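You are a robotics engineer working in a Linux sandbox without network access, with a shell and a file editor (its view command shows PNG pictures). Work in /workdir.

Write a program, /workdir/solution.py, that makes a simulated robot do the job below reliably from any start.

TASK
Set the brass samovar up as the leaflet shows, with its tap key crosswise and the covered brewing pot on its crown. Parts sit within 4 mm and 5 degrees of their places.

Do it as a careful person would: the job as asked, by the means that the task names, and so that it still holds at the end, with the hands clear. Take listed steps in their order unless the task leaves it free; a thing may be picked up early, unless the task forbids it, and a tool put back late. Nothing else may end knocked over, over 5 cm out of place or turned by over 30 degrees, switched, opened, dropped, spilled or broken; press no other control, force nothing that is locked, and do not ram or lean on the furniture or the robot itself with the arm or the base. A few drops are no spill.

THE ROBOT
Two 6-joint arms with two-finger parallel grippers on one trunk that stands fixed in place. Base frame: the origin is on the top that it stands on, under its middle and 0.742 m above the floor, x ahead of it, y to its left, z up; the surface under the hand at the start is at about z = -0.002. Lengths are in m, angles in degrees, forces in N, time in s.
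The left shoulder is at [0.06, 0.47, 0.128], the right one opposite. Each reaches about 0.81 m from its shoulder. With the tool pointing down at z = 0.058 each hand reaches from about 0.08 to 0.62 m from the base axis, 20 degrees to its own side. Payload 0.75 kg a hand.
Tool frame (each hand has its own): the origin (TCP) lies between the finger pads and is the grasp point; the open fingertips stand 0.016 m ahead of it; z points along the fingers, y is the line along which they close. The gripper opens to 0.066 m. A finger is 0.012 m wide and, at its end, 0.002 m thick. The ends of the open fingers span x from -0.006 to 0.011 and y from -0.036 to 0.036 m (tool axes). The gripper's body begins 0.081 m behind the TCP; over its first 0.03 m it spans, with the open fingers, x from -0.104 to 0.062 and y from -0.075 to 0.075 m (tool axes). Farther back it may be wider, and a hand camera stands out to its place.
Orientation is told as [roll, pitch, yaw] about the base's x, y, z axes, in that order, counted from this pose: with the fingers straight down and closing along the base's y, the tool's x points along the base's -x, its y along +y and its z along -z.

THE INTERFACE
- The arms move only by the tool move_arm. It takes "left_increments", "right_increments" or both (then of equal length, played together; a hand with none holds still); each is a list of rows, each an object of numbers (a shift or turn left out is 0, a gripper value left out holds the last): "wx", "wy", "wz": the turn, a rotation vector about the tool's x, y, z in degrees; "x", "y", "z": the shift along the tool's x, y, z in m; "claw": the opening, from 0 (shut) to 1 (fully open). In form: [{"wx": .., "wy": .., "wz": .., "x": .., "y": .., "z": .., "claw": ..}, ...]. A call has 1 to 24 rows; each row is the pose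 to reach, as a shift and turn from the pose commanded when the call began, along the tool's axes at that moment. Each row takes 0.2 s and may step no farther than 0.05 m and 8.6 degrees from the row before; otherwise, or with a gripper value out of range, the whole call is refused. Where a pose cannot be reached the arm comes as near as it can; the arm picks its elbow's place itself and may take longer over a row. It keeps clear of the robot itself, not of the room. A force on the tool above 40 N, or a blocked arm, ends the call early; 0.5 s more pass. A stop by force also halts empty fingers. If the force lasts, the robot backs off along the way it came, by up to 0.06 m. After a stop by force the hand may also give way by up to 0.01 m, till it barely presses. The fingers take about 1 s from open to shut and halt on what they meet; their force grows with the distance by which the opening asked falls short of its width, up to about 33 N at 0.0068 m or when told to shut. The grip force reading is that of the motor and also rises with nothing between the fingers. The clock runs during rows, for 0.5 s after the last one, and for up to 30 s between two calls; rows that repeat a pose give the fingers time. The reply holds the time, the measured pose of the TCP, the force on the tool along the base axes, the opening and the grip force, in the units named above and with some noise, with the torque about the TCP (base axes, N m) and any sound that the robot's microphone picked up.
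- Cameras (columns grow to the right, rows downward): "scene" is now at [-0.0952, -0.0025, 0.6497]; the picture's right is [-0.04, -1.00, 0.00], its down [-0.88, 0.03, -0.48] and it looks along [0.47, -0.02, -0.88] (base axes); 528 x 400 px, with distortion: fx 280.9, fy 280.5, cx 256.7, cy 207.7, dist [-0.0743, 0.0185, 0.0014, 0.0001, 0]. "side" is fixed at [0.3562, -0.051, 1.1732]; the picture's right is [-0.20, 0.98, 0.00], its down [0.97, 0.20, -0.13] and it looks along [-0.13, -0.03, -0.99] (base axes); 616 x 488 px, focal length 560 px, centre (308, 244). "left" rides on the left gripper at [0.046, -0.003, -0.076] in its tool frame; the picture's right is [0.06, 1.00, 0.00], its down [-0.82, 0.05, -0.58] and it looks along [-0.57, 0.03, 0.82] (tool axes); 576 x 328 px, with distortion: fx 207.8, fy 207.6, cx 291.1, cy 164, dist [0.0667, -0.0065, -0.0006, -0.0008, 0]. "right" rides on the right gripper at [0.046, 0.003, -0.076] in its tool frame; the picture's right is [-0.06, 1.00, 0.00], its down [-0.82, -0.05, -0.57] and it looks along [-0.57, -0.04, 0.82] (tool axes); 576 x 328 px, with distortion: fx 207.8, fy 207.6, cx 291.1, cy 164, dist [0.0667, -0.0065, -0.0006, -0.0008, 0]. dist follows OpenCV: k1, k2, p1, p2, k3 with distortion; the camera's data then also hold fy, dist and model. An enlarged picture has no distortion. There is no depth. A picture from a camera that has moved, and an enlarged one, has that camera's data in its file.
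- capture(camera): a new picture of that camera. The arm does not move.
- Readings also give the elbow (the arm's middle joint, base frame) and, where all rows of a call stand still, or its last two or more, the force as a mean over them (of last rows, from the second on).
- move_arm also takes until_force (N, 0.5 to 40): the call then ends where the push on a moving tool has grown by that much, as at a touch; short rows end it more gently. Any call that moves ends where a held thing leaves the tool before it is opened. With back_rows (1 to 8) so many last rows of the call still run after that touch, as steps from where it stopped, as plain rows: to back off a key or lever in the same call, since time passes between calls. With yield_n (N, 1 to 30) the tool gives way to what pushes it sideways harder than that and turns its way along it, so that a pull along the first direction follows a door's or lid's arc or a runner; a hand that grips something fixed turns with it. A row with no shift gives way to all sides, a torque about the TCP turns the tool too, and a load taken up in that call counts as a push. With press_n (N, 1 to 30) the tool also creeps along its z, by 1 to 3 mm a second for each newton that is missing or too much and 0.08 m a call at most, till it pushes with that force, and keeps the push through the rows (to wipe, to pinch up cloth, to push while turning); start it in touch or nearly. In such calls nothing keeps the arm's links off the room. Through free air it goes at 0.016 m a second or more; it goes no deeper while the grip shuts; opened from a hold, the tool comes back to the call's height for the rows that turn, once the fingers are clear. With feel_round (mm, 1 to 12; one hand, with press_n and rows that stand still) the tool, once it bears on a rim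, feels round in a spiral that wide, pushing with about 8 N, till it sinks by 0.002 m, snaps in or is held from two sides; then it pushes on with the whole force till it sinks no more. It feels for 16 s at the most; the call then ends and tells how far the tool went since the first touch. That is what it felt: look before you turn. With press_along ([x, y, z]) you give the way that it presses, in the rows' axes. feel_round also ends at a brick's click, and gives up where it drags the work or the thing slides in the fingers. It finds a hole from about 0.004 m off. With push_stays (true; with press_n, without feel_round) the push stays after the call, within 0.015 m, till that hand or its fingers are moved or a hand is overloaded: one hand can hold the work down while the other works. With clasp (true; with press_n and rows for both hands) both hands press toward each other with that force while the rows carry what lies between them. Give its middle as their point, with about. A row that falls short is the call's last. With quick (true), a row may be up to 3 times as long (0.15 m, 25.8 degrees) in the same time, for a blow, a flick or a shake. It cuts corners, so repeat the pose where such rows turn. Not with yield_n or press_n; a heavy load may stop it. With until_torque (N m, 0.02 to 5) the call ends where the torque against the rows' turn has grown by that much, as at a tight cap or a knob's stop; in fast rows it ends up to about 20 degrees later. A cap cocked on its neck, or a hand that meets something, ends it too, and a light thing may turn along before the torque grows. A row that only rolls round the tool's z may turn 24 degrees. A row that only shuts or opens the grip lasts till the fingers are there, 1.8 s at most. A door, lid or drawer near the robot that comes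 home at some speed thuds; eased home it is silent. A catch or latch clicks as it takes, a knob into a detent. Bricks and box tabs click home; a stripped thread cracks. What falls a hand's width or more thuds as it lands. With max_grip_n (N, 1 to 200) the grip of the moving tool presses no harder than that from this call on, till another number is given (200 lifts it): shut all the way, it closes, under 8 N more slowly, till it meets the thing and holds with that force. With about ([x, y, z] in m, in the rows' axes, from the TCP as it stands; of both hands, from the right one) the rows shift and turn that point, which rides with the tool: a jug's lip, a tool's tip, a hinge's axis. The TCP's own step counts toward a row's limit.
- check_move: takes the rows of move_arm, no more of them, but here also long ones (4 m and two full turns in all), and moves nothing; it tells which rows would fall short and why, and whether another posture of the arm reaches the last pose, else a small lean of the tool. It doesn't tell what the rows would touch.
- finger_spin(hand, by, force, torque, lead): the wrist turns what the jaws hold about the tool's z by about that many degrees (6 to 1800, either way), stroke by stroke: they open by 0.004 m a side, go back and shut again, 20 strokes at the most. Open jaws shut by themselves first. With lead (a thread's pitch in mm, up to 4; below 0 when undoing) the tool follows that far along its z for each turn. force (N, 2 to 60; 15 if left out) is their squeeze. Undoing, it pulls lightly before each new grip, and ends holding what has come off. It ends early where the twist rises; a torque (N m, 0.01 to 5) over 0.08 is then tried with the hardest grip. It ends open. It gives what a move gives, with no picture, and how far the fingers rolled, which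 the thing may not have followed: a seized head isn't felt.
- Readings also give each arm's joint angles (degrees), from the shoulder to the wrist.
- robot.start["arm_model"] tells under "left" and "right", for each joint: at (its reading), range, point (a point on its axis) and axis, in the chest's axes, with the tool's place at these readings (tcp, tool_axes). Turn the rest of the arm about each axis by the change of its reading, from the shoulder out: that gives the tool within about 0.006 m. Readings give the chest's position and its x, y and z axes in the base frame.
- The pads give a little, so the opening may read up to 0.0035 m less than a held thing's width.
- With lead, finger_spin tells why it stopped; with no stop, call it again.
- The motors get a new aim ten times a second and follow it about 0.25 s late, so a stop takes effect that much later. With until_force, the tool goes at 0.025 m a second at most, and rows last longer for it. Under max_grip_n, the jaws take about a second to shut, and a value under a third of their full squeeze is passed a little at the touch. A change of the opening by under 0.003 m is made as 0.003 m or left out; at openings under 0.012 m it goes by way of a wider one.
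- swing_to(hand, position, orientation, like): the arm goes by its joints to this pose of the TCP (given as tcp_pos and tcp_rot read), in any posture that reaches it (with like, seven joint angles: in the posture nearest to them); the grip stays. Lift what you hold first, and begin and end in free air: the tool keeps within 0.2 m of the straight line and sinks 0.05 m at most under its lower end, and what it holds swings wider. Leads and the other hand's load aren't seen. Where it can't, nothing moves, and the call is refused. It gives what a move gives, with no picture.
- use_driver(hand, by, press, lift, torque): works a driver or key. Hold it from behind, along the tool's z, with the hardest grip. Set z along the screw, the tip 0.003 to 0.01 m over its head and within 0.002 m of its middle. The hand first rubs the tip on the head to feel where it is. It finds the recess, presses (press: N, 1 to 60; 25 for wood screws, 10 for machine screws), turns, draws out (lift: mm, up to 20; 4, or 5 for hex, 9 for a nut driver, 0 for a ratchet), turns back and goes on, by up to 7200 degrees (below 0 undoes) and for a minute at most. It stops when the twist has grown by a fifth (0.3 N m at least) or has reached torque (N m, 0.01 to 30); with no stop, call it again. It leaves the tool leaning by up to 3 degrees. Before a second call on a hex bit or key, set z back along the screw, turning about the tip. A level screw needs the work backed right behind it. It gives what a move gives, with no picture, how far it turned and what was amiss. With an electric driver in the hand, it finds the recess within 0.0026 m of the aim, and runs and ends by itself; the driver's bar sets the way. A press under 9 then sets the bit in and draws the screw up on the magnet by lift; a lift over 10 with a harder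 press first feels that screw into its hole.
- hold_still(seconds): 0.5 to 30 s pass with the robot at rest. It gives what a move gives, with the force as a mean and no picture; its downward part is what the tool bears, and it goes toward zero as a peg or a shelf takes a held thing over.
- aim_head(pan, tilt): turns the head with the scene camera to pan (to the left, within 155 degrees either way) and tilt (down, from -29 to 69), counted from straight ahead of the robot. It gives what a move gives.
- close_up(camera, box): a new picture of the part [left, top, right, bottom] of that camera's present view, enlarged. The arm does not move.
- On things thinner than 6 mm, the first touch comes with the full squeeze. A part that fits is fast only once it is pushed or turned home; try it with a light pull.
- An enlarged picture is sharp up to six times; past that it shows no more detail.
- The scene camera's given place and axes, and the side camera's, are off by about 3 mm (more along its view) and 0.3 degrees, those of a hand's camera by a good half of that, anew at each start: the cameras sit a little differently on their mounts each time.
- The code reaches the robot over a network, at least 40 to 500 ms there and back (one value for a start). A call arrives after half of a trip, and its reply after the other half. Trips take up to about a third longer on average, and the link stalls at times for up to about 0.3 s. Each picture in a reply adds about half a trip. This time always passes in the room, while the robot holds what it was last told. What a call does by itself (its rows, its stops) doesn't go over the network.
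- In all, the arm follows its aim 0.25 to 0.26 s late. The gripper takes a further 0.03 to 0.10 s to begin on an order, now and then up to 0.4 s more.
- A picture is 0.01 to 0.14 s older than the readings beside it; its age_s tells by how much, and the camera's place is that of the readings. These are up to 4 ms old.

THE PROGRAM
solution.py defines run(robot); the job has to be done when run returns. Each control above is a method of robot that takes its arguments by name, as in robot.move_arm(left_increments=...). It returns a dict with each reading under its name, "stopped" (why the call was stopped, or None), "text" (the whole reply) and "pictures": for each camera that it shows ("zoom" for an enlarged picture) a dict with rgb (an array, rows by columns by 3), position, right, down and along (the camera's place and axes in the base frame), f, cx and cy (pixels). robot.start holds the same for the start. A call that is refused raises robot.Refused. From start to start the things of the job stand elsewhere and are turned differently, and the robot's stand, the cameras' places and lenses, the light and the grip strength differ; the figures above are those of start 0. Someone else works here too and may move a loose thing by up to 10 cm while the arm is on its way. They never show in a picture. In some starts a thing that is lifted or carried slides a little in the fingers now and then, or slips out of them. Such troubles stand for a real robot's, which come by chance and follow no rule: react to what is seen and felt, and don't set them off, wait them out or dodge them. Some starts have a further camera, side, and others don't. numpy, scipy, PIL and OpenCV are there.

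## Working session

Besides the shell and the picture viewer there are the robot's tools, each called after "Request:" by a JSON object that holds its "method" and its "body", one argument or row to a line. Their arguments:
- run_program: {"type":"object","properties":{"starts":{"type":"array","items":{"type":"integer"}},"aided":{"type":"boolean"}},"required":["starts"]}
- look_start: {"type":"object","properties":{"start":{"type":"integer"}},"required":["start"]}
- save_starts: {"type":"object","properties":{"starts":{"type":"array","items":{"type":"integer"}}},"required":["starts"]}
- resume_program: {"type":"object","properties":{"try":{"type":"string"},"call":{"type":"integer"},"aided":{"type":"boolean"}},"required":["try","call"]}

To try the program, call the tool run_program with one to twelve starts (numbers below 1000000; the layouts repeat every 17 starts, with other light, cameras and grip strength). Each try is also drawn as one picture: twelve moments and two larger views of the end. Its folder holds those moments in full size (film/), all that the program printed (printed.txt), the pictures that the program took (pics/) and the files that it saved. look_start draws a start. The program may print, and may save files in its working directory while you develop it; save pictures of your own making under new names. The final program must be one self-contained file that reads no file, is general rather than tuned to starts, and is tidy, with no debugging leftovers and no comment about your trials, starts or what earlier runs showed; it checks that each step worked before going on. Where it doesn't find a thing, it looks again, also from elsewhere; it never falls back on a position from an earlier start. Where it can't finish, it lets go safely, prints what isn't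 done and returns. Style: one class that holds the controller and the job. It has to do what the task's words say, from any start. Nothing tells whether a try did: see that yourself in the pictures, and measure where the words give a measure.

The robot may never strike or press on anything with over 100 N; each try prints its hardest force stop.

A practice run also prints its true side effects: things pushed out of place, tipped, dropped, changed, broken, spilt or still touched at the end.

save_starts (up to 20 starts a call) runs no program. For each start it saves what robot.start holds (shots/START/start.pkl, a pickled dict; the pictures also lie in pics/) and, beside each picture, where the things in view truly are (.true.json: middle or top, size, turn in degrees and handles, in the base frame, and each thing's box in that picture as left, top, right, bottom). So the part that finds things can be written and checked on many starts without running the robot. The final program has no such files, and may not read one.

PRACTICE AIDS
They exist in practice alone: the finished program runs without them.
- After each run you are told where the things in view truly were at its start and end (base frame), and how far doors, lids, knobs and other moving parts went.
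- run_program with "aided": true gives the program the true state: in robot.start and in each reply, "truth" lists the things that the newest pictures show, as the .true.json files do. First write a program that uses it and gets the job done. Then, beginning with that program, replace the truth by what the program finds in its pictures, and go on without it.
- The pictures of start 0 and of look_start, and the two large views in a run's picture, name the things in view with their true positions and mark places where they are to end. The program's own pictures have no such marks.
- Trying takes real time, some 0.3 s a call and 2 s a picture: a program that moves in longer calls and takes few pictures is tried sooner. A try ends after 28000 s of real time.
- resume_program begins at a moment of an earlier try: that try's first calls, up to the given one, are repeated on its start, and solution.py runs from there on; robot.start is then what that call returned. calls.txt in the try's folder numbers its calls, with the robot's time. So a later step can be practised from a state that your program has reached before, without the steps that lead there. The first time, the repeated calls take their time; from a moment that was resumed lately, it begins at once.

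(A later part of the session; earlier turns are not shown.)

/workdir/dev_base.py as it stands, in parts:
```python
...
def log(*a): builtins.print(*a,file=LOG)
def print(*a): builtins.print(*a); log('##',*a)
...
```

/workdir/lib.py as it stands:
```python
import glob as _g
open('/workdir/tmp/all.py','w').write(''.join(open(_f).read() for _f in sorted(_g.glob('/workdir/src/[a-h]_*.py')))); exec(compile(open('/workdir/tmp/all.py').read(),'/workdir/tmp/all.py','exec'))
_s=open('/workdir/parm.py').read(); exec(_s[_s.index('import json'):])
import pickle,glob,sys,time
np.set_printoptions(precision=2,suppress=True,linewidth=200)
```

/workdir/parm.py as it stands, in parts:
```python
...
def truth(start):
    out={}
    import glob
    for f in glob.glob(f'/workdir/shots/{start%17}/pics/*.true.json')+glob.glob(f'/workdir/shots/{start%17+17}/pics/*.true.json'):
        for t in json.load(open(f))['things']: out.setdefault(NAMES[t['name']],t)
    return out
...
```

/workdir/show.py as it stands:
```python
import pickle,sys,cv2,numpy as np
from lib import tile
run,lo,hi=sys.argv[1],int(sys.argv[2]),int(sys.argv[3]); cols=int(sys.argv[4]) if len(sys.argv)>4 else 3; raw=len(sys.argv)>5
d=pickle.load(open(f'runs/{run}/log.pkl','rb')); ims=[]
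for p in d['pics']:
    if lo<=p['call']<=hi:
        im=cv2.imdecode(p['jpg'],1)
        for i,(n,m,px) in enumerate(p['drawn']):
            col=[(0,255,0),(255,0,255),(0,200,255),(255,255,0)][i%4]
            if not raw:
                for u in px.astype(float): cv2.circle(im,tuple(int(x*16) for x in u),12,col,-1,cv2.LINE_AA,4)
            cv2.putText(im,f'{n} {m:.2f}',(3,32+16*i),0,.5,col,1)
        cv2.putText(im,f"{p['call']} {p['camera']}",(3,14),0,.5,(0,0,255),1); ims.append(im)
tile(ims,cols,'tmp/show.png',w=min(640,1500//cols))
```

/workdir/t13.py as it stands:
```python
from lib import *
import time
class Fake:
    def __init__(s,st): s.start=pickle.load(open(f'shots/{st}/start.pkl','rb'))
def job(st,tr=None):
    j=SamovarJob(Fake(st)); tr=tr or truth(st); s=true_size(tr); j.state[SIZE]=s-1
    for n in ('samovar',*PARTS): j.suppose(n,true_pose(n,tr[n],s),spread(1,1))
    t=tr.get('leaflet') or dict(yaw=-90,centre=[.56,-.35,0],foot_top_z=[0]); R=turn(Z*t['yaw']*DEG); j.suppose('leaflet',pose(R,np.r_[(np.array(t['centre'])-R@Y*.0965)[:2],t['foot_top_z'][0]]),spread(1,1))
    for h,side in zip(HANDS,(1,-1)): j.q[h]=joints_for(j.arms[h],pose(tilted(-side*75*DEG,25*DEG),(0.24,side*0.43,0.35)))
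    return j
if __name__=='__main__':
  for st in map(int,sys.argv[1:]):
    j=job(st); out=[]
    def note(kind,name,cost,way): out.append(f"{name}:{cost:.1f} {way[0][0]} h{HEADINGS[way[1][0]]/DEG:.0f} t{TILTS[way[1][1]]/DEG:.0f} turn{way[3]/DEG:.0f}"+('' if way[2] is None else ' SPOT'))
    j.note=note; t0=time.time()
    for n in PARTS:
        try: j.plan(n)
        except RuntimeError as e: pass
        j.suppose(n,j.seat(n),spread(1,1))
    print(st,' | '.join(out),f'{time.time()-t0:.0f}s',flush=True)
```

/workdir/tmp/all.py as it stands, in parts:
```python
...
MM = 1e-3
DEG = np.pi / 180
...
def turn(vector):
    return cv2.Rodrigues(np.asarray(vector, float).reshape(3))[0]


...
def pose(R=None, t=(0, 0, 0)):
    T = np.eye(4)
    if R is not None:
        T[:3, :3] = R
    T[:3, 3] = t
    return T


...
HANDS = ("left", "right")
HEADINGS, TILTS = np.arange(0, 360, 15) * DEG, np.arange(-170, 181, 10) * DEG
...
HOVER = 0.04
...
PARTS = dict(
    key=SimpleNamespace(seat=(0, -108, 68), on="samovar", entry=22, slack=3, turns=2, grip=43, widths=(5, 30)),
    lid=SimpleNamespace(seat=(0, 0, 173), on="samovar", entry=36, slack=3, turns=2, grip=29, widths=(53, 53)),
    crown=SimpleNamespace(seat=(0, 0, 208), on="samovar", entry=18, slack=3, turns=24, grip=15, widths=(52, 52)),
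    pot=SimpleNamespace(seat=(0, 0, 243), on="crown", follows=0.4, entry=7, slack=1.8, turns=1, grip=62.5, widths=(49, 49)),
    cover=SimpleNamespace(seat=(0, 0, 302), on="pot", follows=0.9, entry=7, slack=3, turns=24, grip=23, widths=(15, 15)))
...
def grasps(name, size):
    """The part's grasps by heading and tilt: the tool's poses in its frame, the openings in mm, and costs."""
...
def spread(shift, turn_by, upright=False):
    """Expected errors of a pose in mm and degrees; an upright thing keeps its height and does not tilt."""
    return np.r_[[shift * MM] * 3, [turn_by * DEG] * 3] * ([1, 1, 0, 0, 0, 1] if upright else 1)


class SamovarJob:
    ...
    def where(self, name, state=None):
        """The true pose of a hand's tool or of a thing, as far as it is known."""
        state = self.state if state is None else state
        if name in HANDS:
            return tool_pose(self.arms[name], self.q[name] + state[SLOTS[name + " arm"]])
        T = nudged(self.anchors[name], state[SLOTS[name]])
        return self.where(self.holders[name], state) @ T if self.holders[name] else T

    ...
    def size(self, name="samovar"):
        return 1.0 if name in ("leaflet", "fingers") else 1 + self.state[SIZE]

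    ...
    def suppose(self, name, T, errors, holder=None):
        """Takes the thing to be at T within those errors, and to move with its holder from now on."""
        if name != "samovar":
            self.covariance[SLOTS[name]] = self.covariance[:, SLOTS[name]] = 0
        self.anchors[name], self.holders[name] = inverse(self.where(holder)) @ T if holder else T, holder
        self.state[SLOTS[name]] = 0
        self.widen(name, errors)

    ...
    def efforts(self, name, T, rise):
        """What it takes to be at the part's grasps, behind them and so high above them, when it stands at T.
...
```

```bash
cd /workdir
cat > t16.py <<'EOF'
from t13 import *
def why(j,name):
    o=grasps(name,round(j.size(),2)); T=j.where(name)
    seat=j.efforts(name,j.seat(name),PARTS[name].entry*MM+HOVER); here=j.efforts(name,T,HOVER)[0]
    for hi,h in enumerate(HANDS):
        print(' ',h,'here',[(int(HEADINGS[a]/DEG),int(round(TILTS[b]/DEG)),round(here[hi,a,b],1)) for a,b in np.argwhere(np.isfinite(here[hi]))][:14].__repr__().replace('np.float64',''))
        m=seat[:,hi].min((0,1)); print(' ',h,'seat by tilt',{int(round(TILTS[b]/DEG)):float(round(m[b],1)) for b in np.flatnonzero(np.isfinite(m))})
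j=job(3); print(truth(3)['cover'],truth(3)['samovar']['centre'],truth(3)['pot']['centre'])
for n in list(PARTS)[:4]: j.suppose(n,j.seat(n),spread(1,1))
why(j,'cover')
for st,c,yaw in ((6,truth(6)['key']['centre'],truth(6)['key']['yaw']),(5,[0.241,0.049,0.004],-147)):
    j=job(st); print(st,c,truth(st)['samovar']['centre'],truth(st)['lid']['centre'])
    for sg in (1,-1):
        R=turn(Z*yaw*DEG)@turn(X*sg*101*DEG); j.suppose('key',pose(R,c-R@Z*.029*j.size()),spread(1,1)); why(j,'key')
EOF
OMP_NUM_THREADS=1 python t16.py
```

```text
{'name': 'brewing pot cover', 'centre': [0.308, -0.301, 0.007], 'size': [0.05, 0.05, 0.029], 'yaw': -96.0, 'tilt': 0, 'foot_top_z': [-0.008, 0.021], 'box': [159, 109, 179, 129]} [0.328, 0.148, 0.102] [0.377, -0.083, 0.033]
  left here []
  left seat by tilt {-80: 4.7, -70: 3.1, -60: 3.2, -50: 3.3, -40: 3.5, -30: 3.1, -20: 3.2, 10: 6.0, 20: 3.7, 30: 4.0, 40: 4.4, 50: 4.2, 60: 3.8, 70: 3.3, 80: 3.4}
  right here [(0, -40, (4.9)), (0, -30, (3.8)), (0, -20, (3.2)), (0, -10, (2.3)), (0, 0, (2.4)), (0, 10, (3.0)), (0, 20, (3.4)), (0, 40, (4.6)), (0, 50, (6.8)), (14, -40, (4.0)), (14, -30, (3.2)), (14, -20, (2.5)), (14, -10, (2.1)), (14, 0, (2.3))]
  right seat by tilt {-80: 4.7, -70: 3.2, 70: 3.4, 80: 3.4}
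6 [0.359, 0.139, 0.004] [0.281, -0.009, 0.108] [0.381, 0.293, 0.023]
  left here [(90, -130, (5.9))]
  left seat by tilt {-70: 3.2, -60: 2.1, -50: 1.9, -40: 2.0, -30: 1.7, -20: 1.6, -10: 1.5, 0: 1.9, 10: 2.2, 20: 1.8, 30: 1.9, 40: 2.1, 50: 2.1, 60: 2.2, 70: 2.2, 80: 4.5}
  right here []
  right seat by tilt {-70: 2.6, -60: 1.8, -50: 1.7, -40: 1.8, -30: 1.7, -20: 1.6, -10: 1.5, 0: 1.9, 10: 2.2, 20: 1.8, 30: 1.9, 40: 2.1, 50: 2.0, 60: 1.9, 70: 2.0, 80: 3.6, 90: 5.2, 100: 8.9}
  left here [(90, 80, (5.3)), (90, 90, (9.6)), (270, -80, (5.0))]
  left seat by tilt {-70: 3.2, -60: 2.1, -50: 1.9, -40: 2.0, -30: 1.7, -20: 1.6, -10: 1.5, 0: 1.9, 10: 2.2, 20: 1.8, 30: 1.9, 40: 2.1, 50: 2.1, 60: 2.2, 70: 2.2, 80: 4.5}
  right here []
  right seat by tilt {-70: 2.6, -60: 1.8, -50: 1.7, -40: 1.8, -30: 1.7, -20: 1.6, -10: 1.5, 0: 1.9, 10: 2.2, 20: 1.8, 30: 1.9, 40: 2.1, 50: 2.0, 60: 1.9, 70: 2.0, 80: 3.6, 90: 5.2, 100: 8.9}
5 [0.241, 0.049, 0.004] [0.358, -0.007, 0.101] [0.15, 0.269, 0.014]
  left here [(90, -90, (5.2)), (90, -80, (3.5)), (90, -70, (5.5)), (270, 80, (4.4)), (270, 90, (5.9)), (270, 100, (7.0))]
  left seat by tilt {-70: 2.2, -60: 1.9, -50: 1.9, -40: 1.9, -30: 1.8, -20: 1.7, -10: 1.6, 0: 2.1, 10: 1.8, 20: 1.9, 30: 2.1, 40: 2.1, 50: 2.1, 60: 2.0, 70: 2.2, 80: 2.9, 90: 3.8, 100: 6.0}
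  right here [(270, 100, (3.2)), (270, 110, (4.9))]
  right seat by tilt {-70: 2.1, -60: 2.0, -50: 1.9, -40: 1.9, -30: 1.8, -20: 1.7, -10: 1.6, 0: 1.9, 10: 1.8, 20: 1.9, 30: 2.1, 40: 2.1, 50: 2.1, 60: 2.0, 70: 2.0, 80: 2.5, 90: 3.9, 100: 5.2}
  left here [(90, 120, (5.0)), (90, 130, (4.6)), (270, -130, (4.7)), (270, -120, (5.2)), (270, -110, (6.7))]
  left seat by tilt {-70: 2.2, -60: 1.9, -50: 1.9, -40: 1.9, -30: 1.8, -20: 1.7, -10: 1.6, 0: 2.1, 10: 1.8, 20: 1.9, 30: 2.1, 40: 2.1, 50: 2.1, 60: 2.0, 70: 2.2, 80: 2.9, 90: 3.8, 100: 6.0}
  right here [(270, -110, (3.6)), (270, -100, (7.2))]
  right seat by tilt {-70: 2.1, -60: 2.0, -50: 1.9, -40: 1.9, -30: 1.8, -20: 1.7, -10: 1.6, 0: 1.9, 10: 1.8, 20: 1.9, 30: 2.1, 40: 2.1, 50: 2.1, 60: 2.0, 70: 2.0, 80: 2.5, 90: 3.9, 100: 5.2}
```

```bash
cd /workdir && ls && wc -l src/* && cat src/a_geom.py src/b_shapes.py
```

```text
P.pkl
aided1.py
aided_base.py
cal.pkl
dev_base.py
devlib.py
exp1.py
exp2.py
exp3.py
exp4.py
exp5.py
exp6.py
exp7.py
lib.py
mont.py
parm.py
pics
rect.py
refine.py
runs
shots
show.py
solution.py
src
start0
t1.py
t10.py
t11.py
t12.py
t13.py
t14.py
t15.py
t16.py
t2.py
t3.py
t4.py
t5.py
t6.py
t7.py
t8.py
t9.py
tmp
  222 src/a_geom.py
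   66 src/b_shapes.py
  182 src/c_vision.py
   98 src/d_arm.py
   63 src/e_task.py
  359 src/f_job.py
   13 src/g_find.py
  197 src/h_work.py
 1200 total
from functools import lru_cache
from itertools import product
from types import SimpleNamespace

import cv2
import numpy as np
from scipy.spatial import ConvexHull
from scipy.spatial.transform import Rotation

MM = 1e-3
DEG = np.pi / 180
X, Y, Z = np.eye(3)


# ---------------------------------------------------------------- poses

def unit(v):
    v = np.asarray(v, float)
    return v / (np.linalg.norm(v, axis=-1, keepdims=True) + 1e-12)


def turn(vector):
    return cv2.Rodrigues(np.asarray(vector, float).reshape(3))[0]


def turn_of(R):
    return Rotation.from_matrix(R[:3, :3]).as_rotvec()


def pose(R=None, t=(0, 0, 0)):
    T = np.eye(4)
    if R is not None:
        T[:3, :3] = R
    T[:3, 3] = t
    return T


def inverse(T):
    return pose(T[:3, :3].T, -T[:3, :3].T @ T[:3, 3])


def carry(T, points):
    return np.asarray(points, float) @ T[:3, :3].T + T[:3, 3]


def nudged(T, step):
    """T shifted by step[:3] and turned about its own origin by step[3:6], along the outer axes."""
    return pose(turn(step[3:6]) @ T[:3, :3], T[:3, 3] + step[:3])


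def gap(A, B):
    """The step that takes B to A."""
    return np.r_[A[:3, 3] - B[:3, 3], turn_of(A[:3, :3] @ B[:3, :3].T)]


def swing(a, b):
    """The least turn that takes direction a to direction b."""
    a, b = unit(a), unit(b)
    axis = np.cross(a, b)
    if np.linalg.norm(axis) < 1e-9:
        axis = np.cross(a, X if abs(a[0]) < 0.9 else Y)
    return turn(unit(axis) * angle(a, b))


def angle(a, b):
    return float(np.arccos(np.clip(unit(a) @ unit(b), -1, 1)))


def heading(v):
    return float(np.arctan2(v[1], v[0]))


def wrap(a, period=2 * np.pi):
    return (a + period / 2) % period - period / 2


# ---------------------------------------------------------------- shapes

BRASS, WHITE, BLUE, BLACK, OTHER = range(5)


def lathe(profile, rings, colour, at=(0, 0, 0), axis=Z, step=2.0):
    """A turned piece. profile is [(r, z)] in mm, running up its outside; rings are the corners that show as lines."""
    F, at = swing(Z, axis), np.asarray(at, float)
    colours = colour if isinstance(colour, list) else [colour] * (len(profile) - 1)
    piece = SimpleNamespace(cones=[], blocks=[], edges=[], skin=[])
    for (r0, z0), (r1, z1), c in zip(profile, profile[1:], colours):
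        z1 = z1 if abs(z1 - z0) > 0.02 else z0 + 0.02
        piece.cones.append(np.r_[at, F.ravel(), r0, z0, r1, z1, step])
        n = int(np.pi * (r0 + r1) * np.hypot(r1 - r0, z1 - z0) / (2.5 * step) ** 2) + 1
        k = np.arange(n)
        u, a = 0.15 + 0.7 * (k + 0.5) / n, k * 2.39996
        out = np.c_[np.cos(a), np.sin(a), 0 * a]
        points = out * (r0 + u * (r1 - r0))[:, None] + np.outer(z0 + u * (z1 - z0), Z)
        normals = unit(out * (z1 - z0) - Z * (r1 - r0))
        piece.skin.append(np.c_[points @ F.T + at, normals @ F.T, np.full(n, c)])
    for ring in rings:
        r, z = profile[ring] if isinstance(ring, int) else ring
        a = np.linspace(0, 2 * np.pi, max(12, 4 * round(np.pi * round(r) / step / 2)), endpoint=False)
        points = np.c_[r * np.cos(a), r * np.sin(a), z + 0 * a]
        piece.edges.append(np.c_[points @ F.T + at, np.c_[-np.sin(a), np.cos(a), 0 * a] @ F.T])
    return piece


def rod(a, b, r, colour, rings=(), r_end=None, step=2.0):
    a, b = np.asarray(a, float), np.asarray(b, float)
    h = np.linalg.norm(b - a)
    return lathe([(0, 0), (r, 0), (r_end or r, h), (0, h)], rings, colour, a, b - a, step)


def wire(*corners, step=2.0):
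    """Lines from corner to corner."""
    piece = SimpleNamespace(cones=[], blocks=[], edges=[], skin=[])
    for a, b in zip(np.array(corners[:-1], float), np.array(corners[1:], float)):
        count = max(2, round(np.linalg.norm(b - a) / step))
        piece.edges.append(np.c_[a + np.outer((np.arange(count) + 0.5) / count, b - a), np.tile(unit(b - a), (count, 1))])
    return piece


def block(points, colour=BLACK, step=25.0):
    """The convex hull of the points."""
    points = np.asarray(points, float)
    hull = ConvexHull(points)
    skin = [np.c_[points, np.zeros((len(points), 3)), np.full(len(points), OTHER)]]
    for (a, b, c), plane in zip(points[hull.simplices], hull.equations):
        k = np.arange(round(np.linalg.norm(np.cross(b - a, c - a)) / 2 / step ** 2))
        u, v = np.sqrt((k + 0.5) / max(len(k), 1)), (k * 0.618 + 0.3) % 1
        skin.append(np.c_[a + np.outer(u, b - a) + np.outer(u * v, c - b), np.tile([*plane[:3], colour], (len(k), 1))])
    return SimpleNamespace(cones=[], blocks=[np.unique(hull.equations.round(4), axis=0)], edges=[], skin=skin)


def box(xs, ys, zs):
    return block(list(product(xs, ys, zs)))


def plate(corners, half, colour, holes=(), step=2.0):
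    """A convex plate. corners lie in its middle plane, and half leads from there to one face."""
    corners, half = np.asarray(corners, float), np.asarray(half, float)
    piece = block([*(corners + half), *(corners - half)], colour, 2.5 * step)
    for face in (half, -half):
        piece.edges += wire(*(corners + face), corners[0] + face, step=step).edges
        for centre, r in holes:
            piece.edges += lathe([(r, 0)], [0], colour, centre + face, half, step).edges
    for corner in corners:
        piece.edges += wire(corner - half, corner + half, step=step).edges
    return piece


def shape(*pieces):
    """Joins pieces. Lengths stay in mm at the nominal size."""
    def joined(field, width):
        rows = [np.atleast_2d(row) for piece in pieces for row in getattr(piece, field)]
        return np.vstack(rows) if rows else np.zeros((0, width))

    cones, skin = joined("cones", 17), joined("skin", 7)
    r0, z0, r1, z1, step = cones[:, 12:].T
    counts = np.where(abs(z1 - z0) > 0.5, np.maximum(1, np.round(np.hypot(r1 - r0, z1 - z0) / step)), 0).astype(int)
    hull = np.vstack([joined("edges", 6)[:, :3], skin[:, :3]])
    middle = (hull.min(0) + hull.max(0)) / 2
    return SimpleNamespace(
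        at=cones[:, :3], axes=cones[:, 3:12].reshape(-1, 3, 3), r0=r0, z0=z0, dr=r1 - r0, dz=z1 - z0,
        flank=np.repeat(np.arange(len(cones)), counts),
        flank_u=np.concatenate([(np.arange(n) + 0.5) / max(n, 1) for n in counts] + [[]]),
        blocks=[b for piece in pieces for b in piece.blocks], edges=joined("edges", 6), skin=skin, hull=hull,
        middle=middle, radius=np.linalg.norm(hull - middle, axis=1).max())


def hidden(form, points, eye, margin=0.8):
    """Which points the shape hides from the eye; all in the shape's own frame."""
    rays = eye - points
    length = np.linalg.norm(rays, axis=1)
    rays = rays / length[:, None]
    out = np.zeros(len(points), bool)
    if not (np.linalg.norm(np.cross(form.middle - eye, rays), axis=1) < form.radius).any():
        return out
    if len(form.at):
        axes = form.axes.transpose(1, 2, 0).reshape(3, -1)
        o = (points @ axes).reshape(len(points), 3, -1) - np.einsum("ni,nij->jn", form.at, form.axes)
        d = (rays @ axes).reshape(len(points), 3, -1)
        slope = form.dr / form.dz
        r, rd = form.r0 + slope * (o[:, 2] - form.z0), slope * d[:, 2]
        a = d[:, 0] ** 2 + d[:, 1] ** 2 - rd ** 2 + 1e-12
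        b = o[:, 0] * d[:, 0] + o[:, 1] * d[:, 1] - r * rd
        square = b * b - a * (o[:, 0] ** 2 + o[:, 1] ** 2 - r * r)
        root = np.sqrt(np.maximum(square, 0))
        for t in ((-b - root) / a, (-b + root) / a):
            u = (o[:, 2] + t * d[:, 2] - form.z0) / form.dz
            out |= ((square > 0) & (t > margin) & (t < length[:, None]) & (u >= 0) & (u <= 1)).any(1)
    for planes in form.blocks:
        if (planes[:, :3] @ eye + planes[:, 3]).max() > 2:
            speed = rays @ planes[:, :3].T + 1e-12
            t = -(points @ planes[:, :3].T + planes[:, 3]) / speed
            enter = np.maximum(np.where(speed < 0, t, -np.inf).max(1), margin / 4)
            out |= enter < np.minimum(np.where(speed > 0, t, np.inf).min(1), length)
    return out


def outline(form, eye):
    """Points and directions of the shape's lines as seen from the eye, and where to test whether they show."""
    i, u = form.flank, form.flank_u
    e = np.einsum("ni,nij->nj", eye - form.at[i], form.axes[i])
    cos = (form.r0[i] + form.dr[i] / form.dz[i] * (e[:, 2] - form.z0[i])) / (np.hypot(e[:, 0], e[:, 1]) + 1e-9)
    keep = np.tile((abs(cos) < 0.97) & (form.dz[i] > 0), 2)
    half = np.arccos(np.clip(cos, -1, 1))
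    a = (np.tile(np.arctan2(e[:, 1], e[:, 0]), 2) + np.r_[half, -half])[keep]
    i, u = np.tile(i, 2)[keep], np.tile(u, 2)[keep]
    out = form.axes[i, :, 0] * np.cos(a)[:, None] + form.axes[i, :, 1] * np.sin(a)[:, None]
    up, dr, dz = form.axes[i, :, 2], form.dr[i, None], form.dz[i, None]
    points = form.at[i] + out * (form.r0[i, None] + u[:, None] * dr) + up * (form.z0[i, None] + u[:, None] * dz)
    return (np.vstack([form.edges[:, :3], points]), np.vstack([form.edges[:, 3:], unit(out * dr + up * dz)]),
            np.vstack([form.edges[:, :3], points + 0.1 * unit(out * dz - up * dr)]))


def distance(form, T, points, far=0.1):
    """How near the blocks of a full-size shape come to the points, up to far."""
    local = (points - T[:3, 3]) @ T[:3, :3] / MM
    local = local[((local - form.middle) ** 2).sum(1) < (form.radius + far / MM) ** 2].T
    return min((planes[:, :3] @ local + planes[:, 3:]).max(0).min(initial=far / MM) for planes in form.blocks) * MM


def corners_of(form, T, size=1.0):
    return carry(T, form.hull * size * MM)


def make_shapes():
    """The things at their nominal size. The samovar's tap points along -y, and the pot's spout along x."""
    both = (1, -1)
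    body = [
        lathe([(0, 13), (43, 13), (31, 21), (31, 43), (59, 63), (73, 99.6), (75, 129.6), (67, 166.5), (66, 167),
               (66, 180), (62.8, 180), (62.8, 166), (70, 128), (52, 67), (0, 67)], [5, 6, 7, 9, 10], BRASS, step=4),
        lathe([(21.3, 67), (21.3, 223), (19.8, 226.2), (18.5, 226.2), (18.5, 67)], [2, 3], OTHER, step=2.5),
        lathe([(0, 46), (4, 46), (5, 58), (10.4, 66), (10.4, 90), (6.8, 90), (6.8, 67), (0, 67)], [4, 5], BRASS,
              at=(0, -108, 0), step=1.5),
        rod((0, -60, 78), (0, -95, 78), 5.8, BRASS, step=3),
        plate([(-51.3, -51.3, 10.5), (51.3, -51.3, 10.5), (51.3, 51.3, 10.5), (-51.3, 51.3, 10.5)], (0, 0, 2.5), BRASS, step=6),
        *[rod((100 * s, -28.8, 152), (100 * s, 28.8, 152), 6.6, BLACK, (1, 2), step=2.5) for s in both],
        *[rod((66 * s, 25 * t, 142), (88 * s, 25 * t, 142), 2.8, BRASS, step=6) for s in both for t in both]]
    key = [
        lathe([(0, 0), (4, 0), (5.4, 3), (5.4, 22), (8.95, 22), (8.95, 25), (5, 28), (0, 28)], [1, 4, 5], BRASS, step=1.2),
        plate([(-5.2, 0, 28), (5.2, 0, 28), (15, 0, 36), (15, 0, 48), (0, 0, 58), (-15, 0, 48), (-15, 0, 36)],
              (0, -2.5, 0), BRASS, [((7, 0, 41), 3.9), ((-7, 0, 41), 3.9), ((0, 0, 50), 2.9)], step=1.5)]
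    lid = [
        lathe([(57, 7), (57, 0), (60, 0), (60, 7), (67.9, 7), (67.9, 10), (26.45, 20), (26.45, 35), (22.45, 35),
               (22.45, 17), (57, 7)], [2, 4, 5, 6, 7, 8, 9], BRASS, step=3),
        *[lathe([(5, 13), (7.75, 21), (7.75, 32.5), (4.5, 37), (0, 37)], [0, 3], BLACK, at=(50 * s, 0, 0)) for s in both]]
    crown = [lathe([(22.4, 0), (25.8, 0), (25.8, 22), (29, 29), (29, 42), (26, 42), (26, 29), (22.4, 22), (22.4, 0)],
                   [0, 1, 3, 4, 5, 6, 7], BRASS)]
    spout = [((40, 0, 23.6), 7.2), ((55.5, 0, 31.6), 5.7), ((59.8, 0, 50), 4.7), ((70, 0, 60), 3.9)]
    handle = [(-38, 0, 47.6), (-56.6, 0, 51.4), (-65.1, 0, 46.7), (-66.6, 0, 34.5), (-58.7, 0, 24.5), (-40, 0, 21.2)]
    pot = [
        lathe([(0, 0), (22.8, 0), (22.8, 5.3), (34, 12), (41.5, 27), (40, 41.8), (24.5, 55), (24.5, 61), (24.5, 64.8),
               (24.5, 66), (20.8, 66), (20.8, 55), (37, 40), (30, 12), (0, 8)], [1, 4, 5, 6, 7, 8, 9, 10, 11],
              [WHITE] * 4 + [BLUE, WHITE, WHITE, BLUE, WHITE, WHITE] + [OTHER] * 4, step=2.5),
        *[rod(a, b, r, WHITE, (2,) if b == spout[-1][0] else (), r_end) for (a, r), (b, r_end) in zip(spout, spout[1:])],
        *[rod(a, b, 3.9, WHITE) for a, b in zip(handle, handle[1:])]]
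    cover = [lathe([(0, 0), (17.5, 0), (20, 3.4), (20, 7), (25.45, 7), (25.45, 10), (6, 15), (7.3, 18.5), (7.3, 27),
                    (4, 30), (0, 30)], [1, 4, 5, 6, 8, 9], [WHITE] * 6 + [BLUE] * 4, step=1.5)]
    leaflet = [plate([(-210, 0, 1), (210, 0, 1), (210, 170, 264), (-210, 170, 264)], (0, -0.8, 0.5), WHITE, step=6)]
    fingers = [line for s in both for line in (
        wire((8, 33.2 * s, 15.7), (-1.3, 32.9 * s, 14.7), (-24, 39.3 * s, -43.4), step=1.5),
        wire((8.3, 34.6 * s, 15.1), (18.5, 49.9 * s, -28.5), step=1.5))]
    upper_arm = [box((-20, 20), (-20, 20), (120, 270)), box((-22, 80), (-42, 42), (265, 325))]
    forearm = [box((-18, 18), (-18, 18), (0, 160)), box((-24, 24), (-32, 32), (150, 305))]
    stand = [rod((0, 0, 0), (0, 0, 105), 52, BLACK, step=6), rod((0, 0, 105), (-190, 0, 560), 19, BLACK, step=6),
             box((-190, -80), (-65, 65), (600, 710))]
    for y in (470, -470):
        stand += [rod((60, y, 0), (60, y, 150), 68, BLACK, step=6), box((-140, 160), (y - 100, y + 100), (0, 12)),
                  box((-130, 0), (y - 50, y + 50), (12, 65))]
    return {name: shape(*pieces) for name, pieces in dict(
        samovar=body, key=key, lid=lid, crown=crown, pot=pot, cover=cover, leaflet=leaflet, fingers=fingers,
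        upper_arm=upper_arm, forearm=forearm, stand=stand).items()}


@lru_cache(None)
def hand_shape(opening):
    """The hand in its tool frame, open by so many mm."""
    finger = np.array([(8, 0, 15.7), (-1.3, 0, 14.7), (8, 2.5, 15.7), (-1.3, 2.5, 14.7), (22, 6.1, -40), (22, 23, -40),
                       (-27.5, 7.5, -53), (-27.5, 25, -53), (-20, 8.7, -64), (-20, 25, -64), (22, 8.7, -64), (22, 25, -64)])
    pieces = [box((-37, 29), (-75, 75), (-106, -76)), box((38, 60), (-12, 12), (-95, -72)),
              box((-117, -40), (-22, 22), (-139, -92)), box((-40, 35), (-35, 35), (-230, -100))]
    for s in (1, -1):
        span = s * (opening / 2 + np.array([6, 27]))
        pieces += [block((finger + (0, opening / 2, 0)) * (1, s, 1)), box((18, 30), span, (-64, -40)),
                   box((-20, 18), span - s * np.array([10, 0]), (-80, -64))]
    return shape(*pieces)


SHAPES = make_shapes()
```

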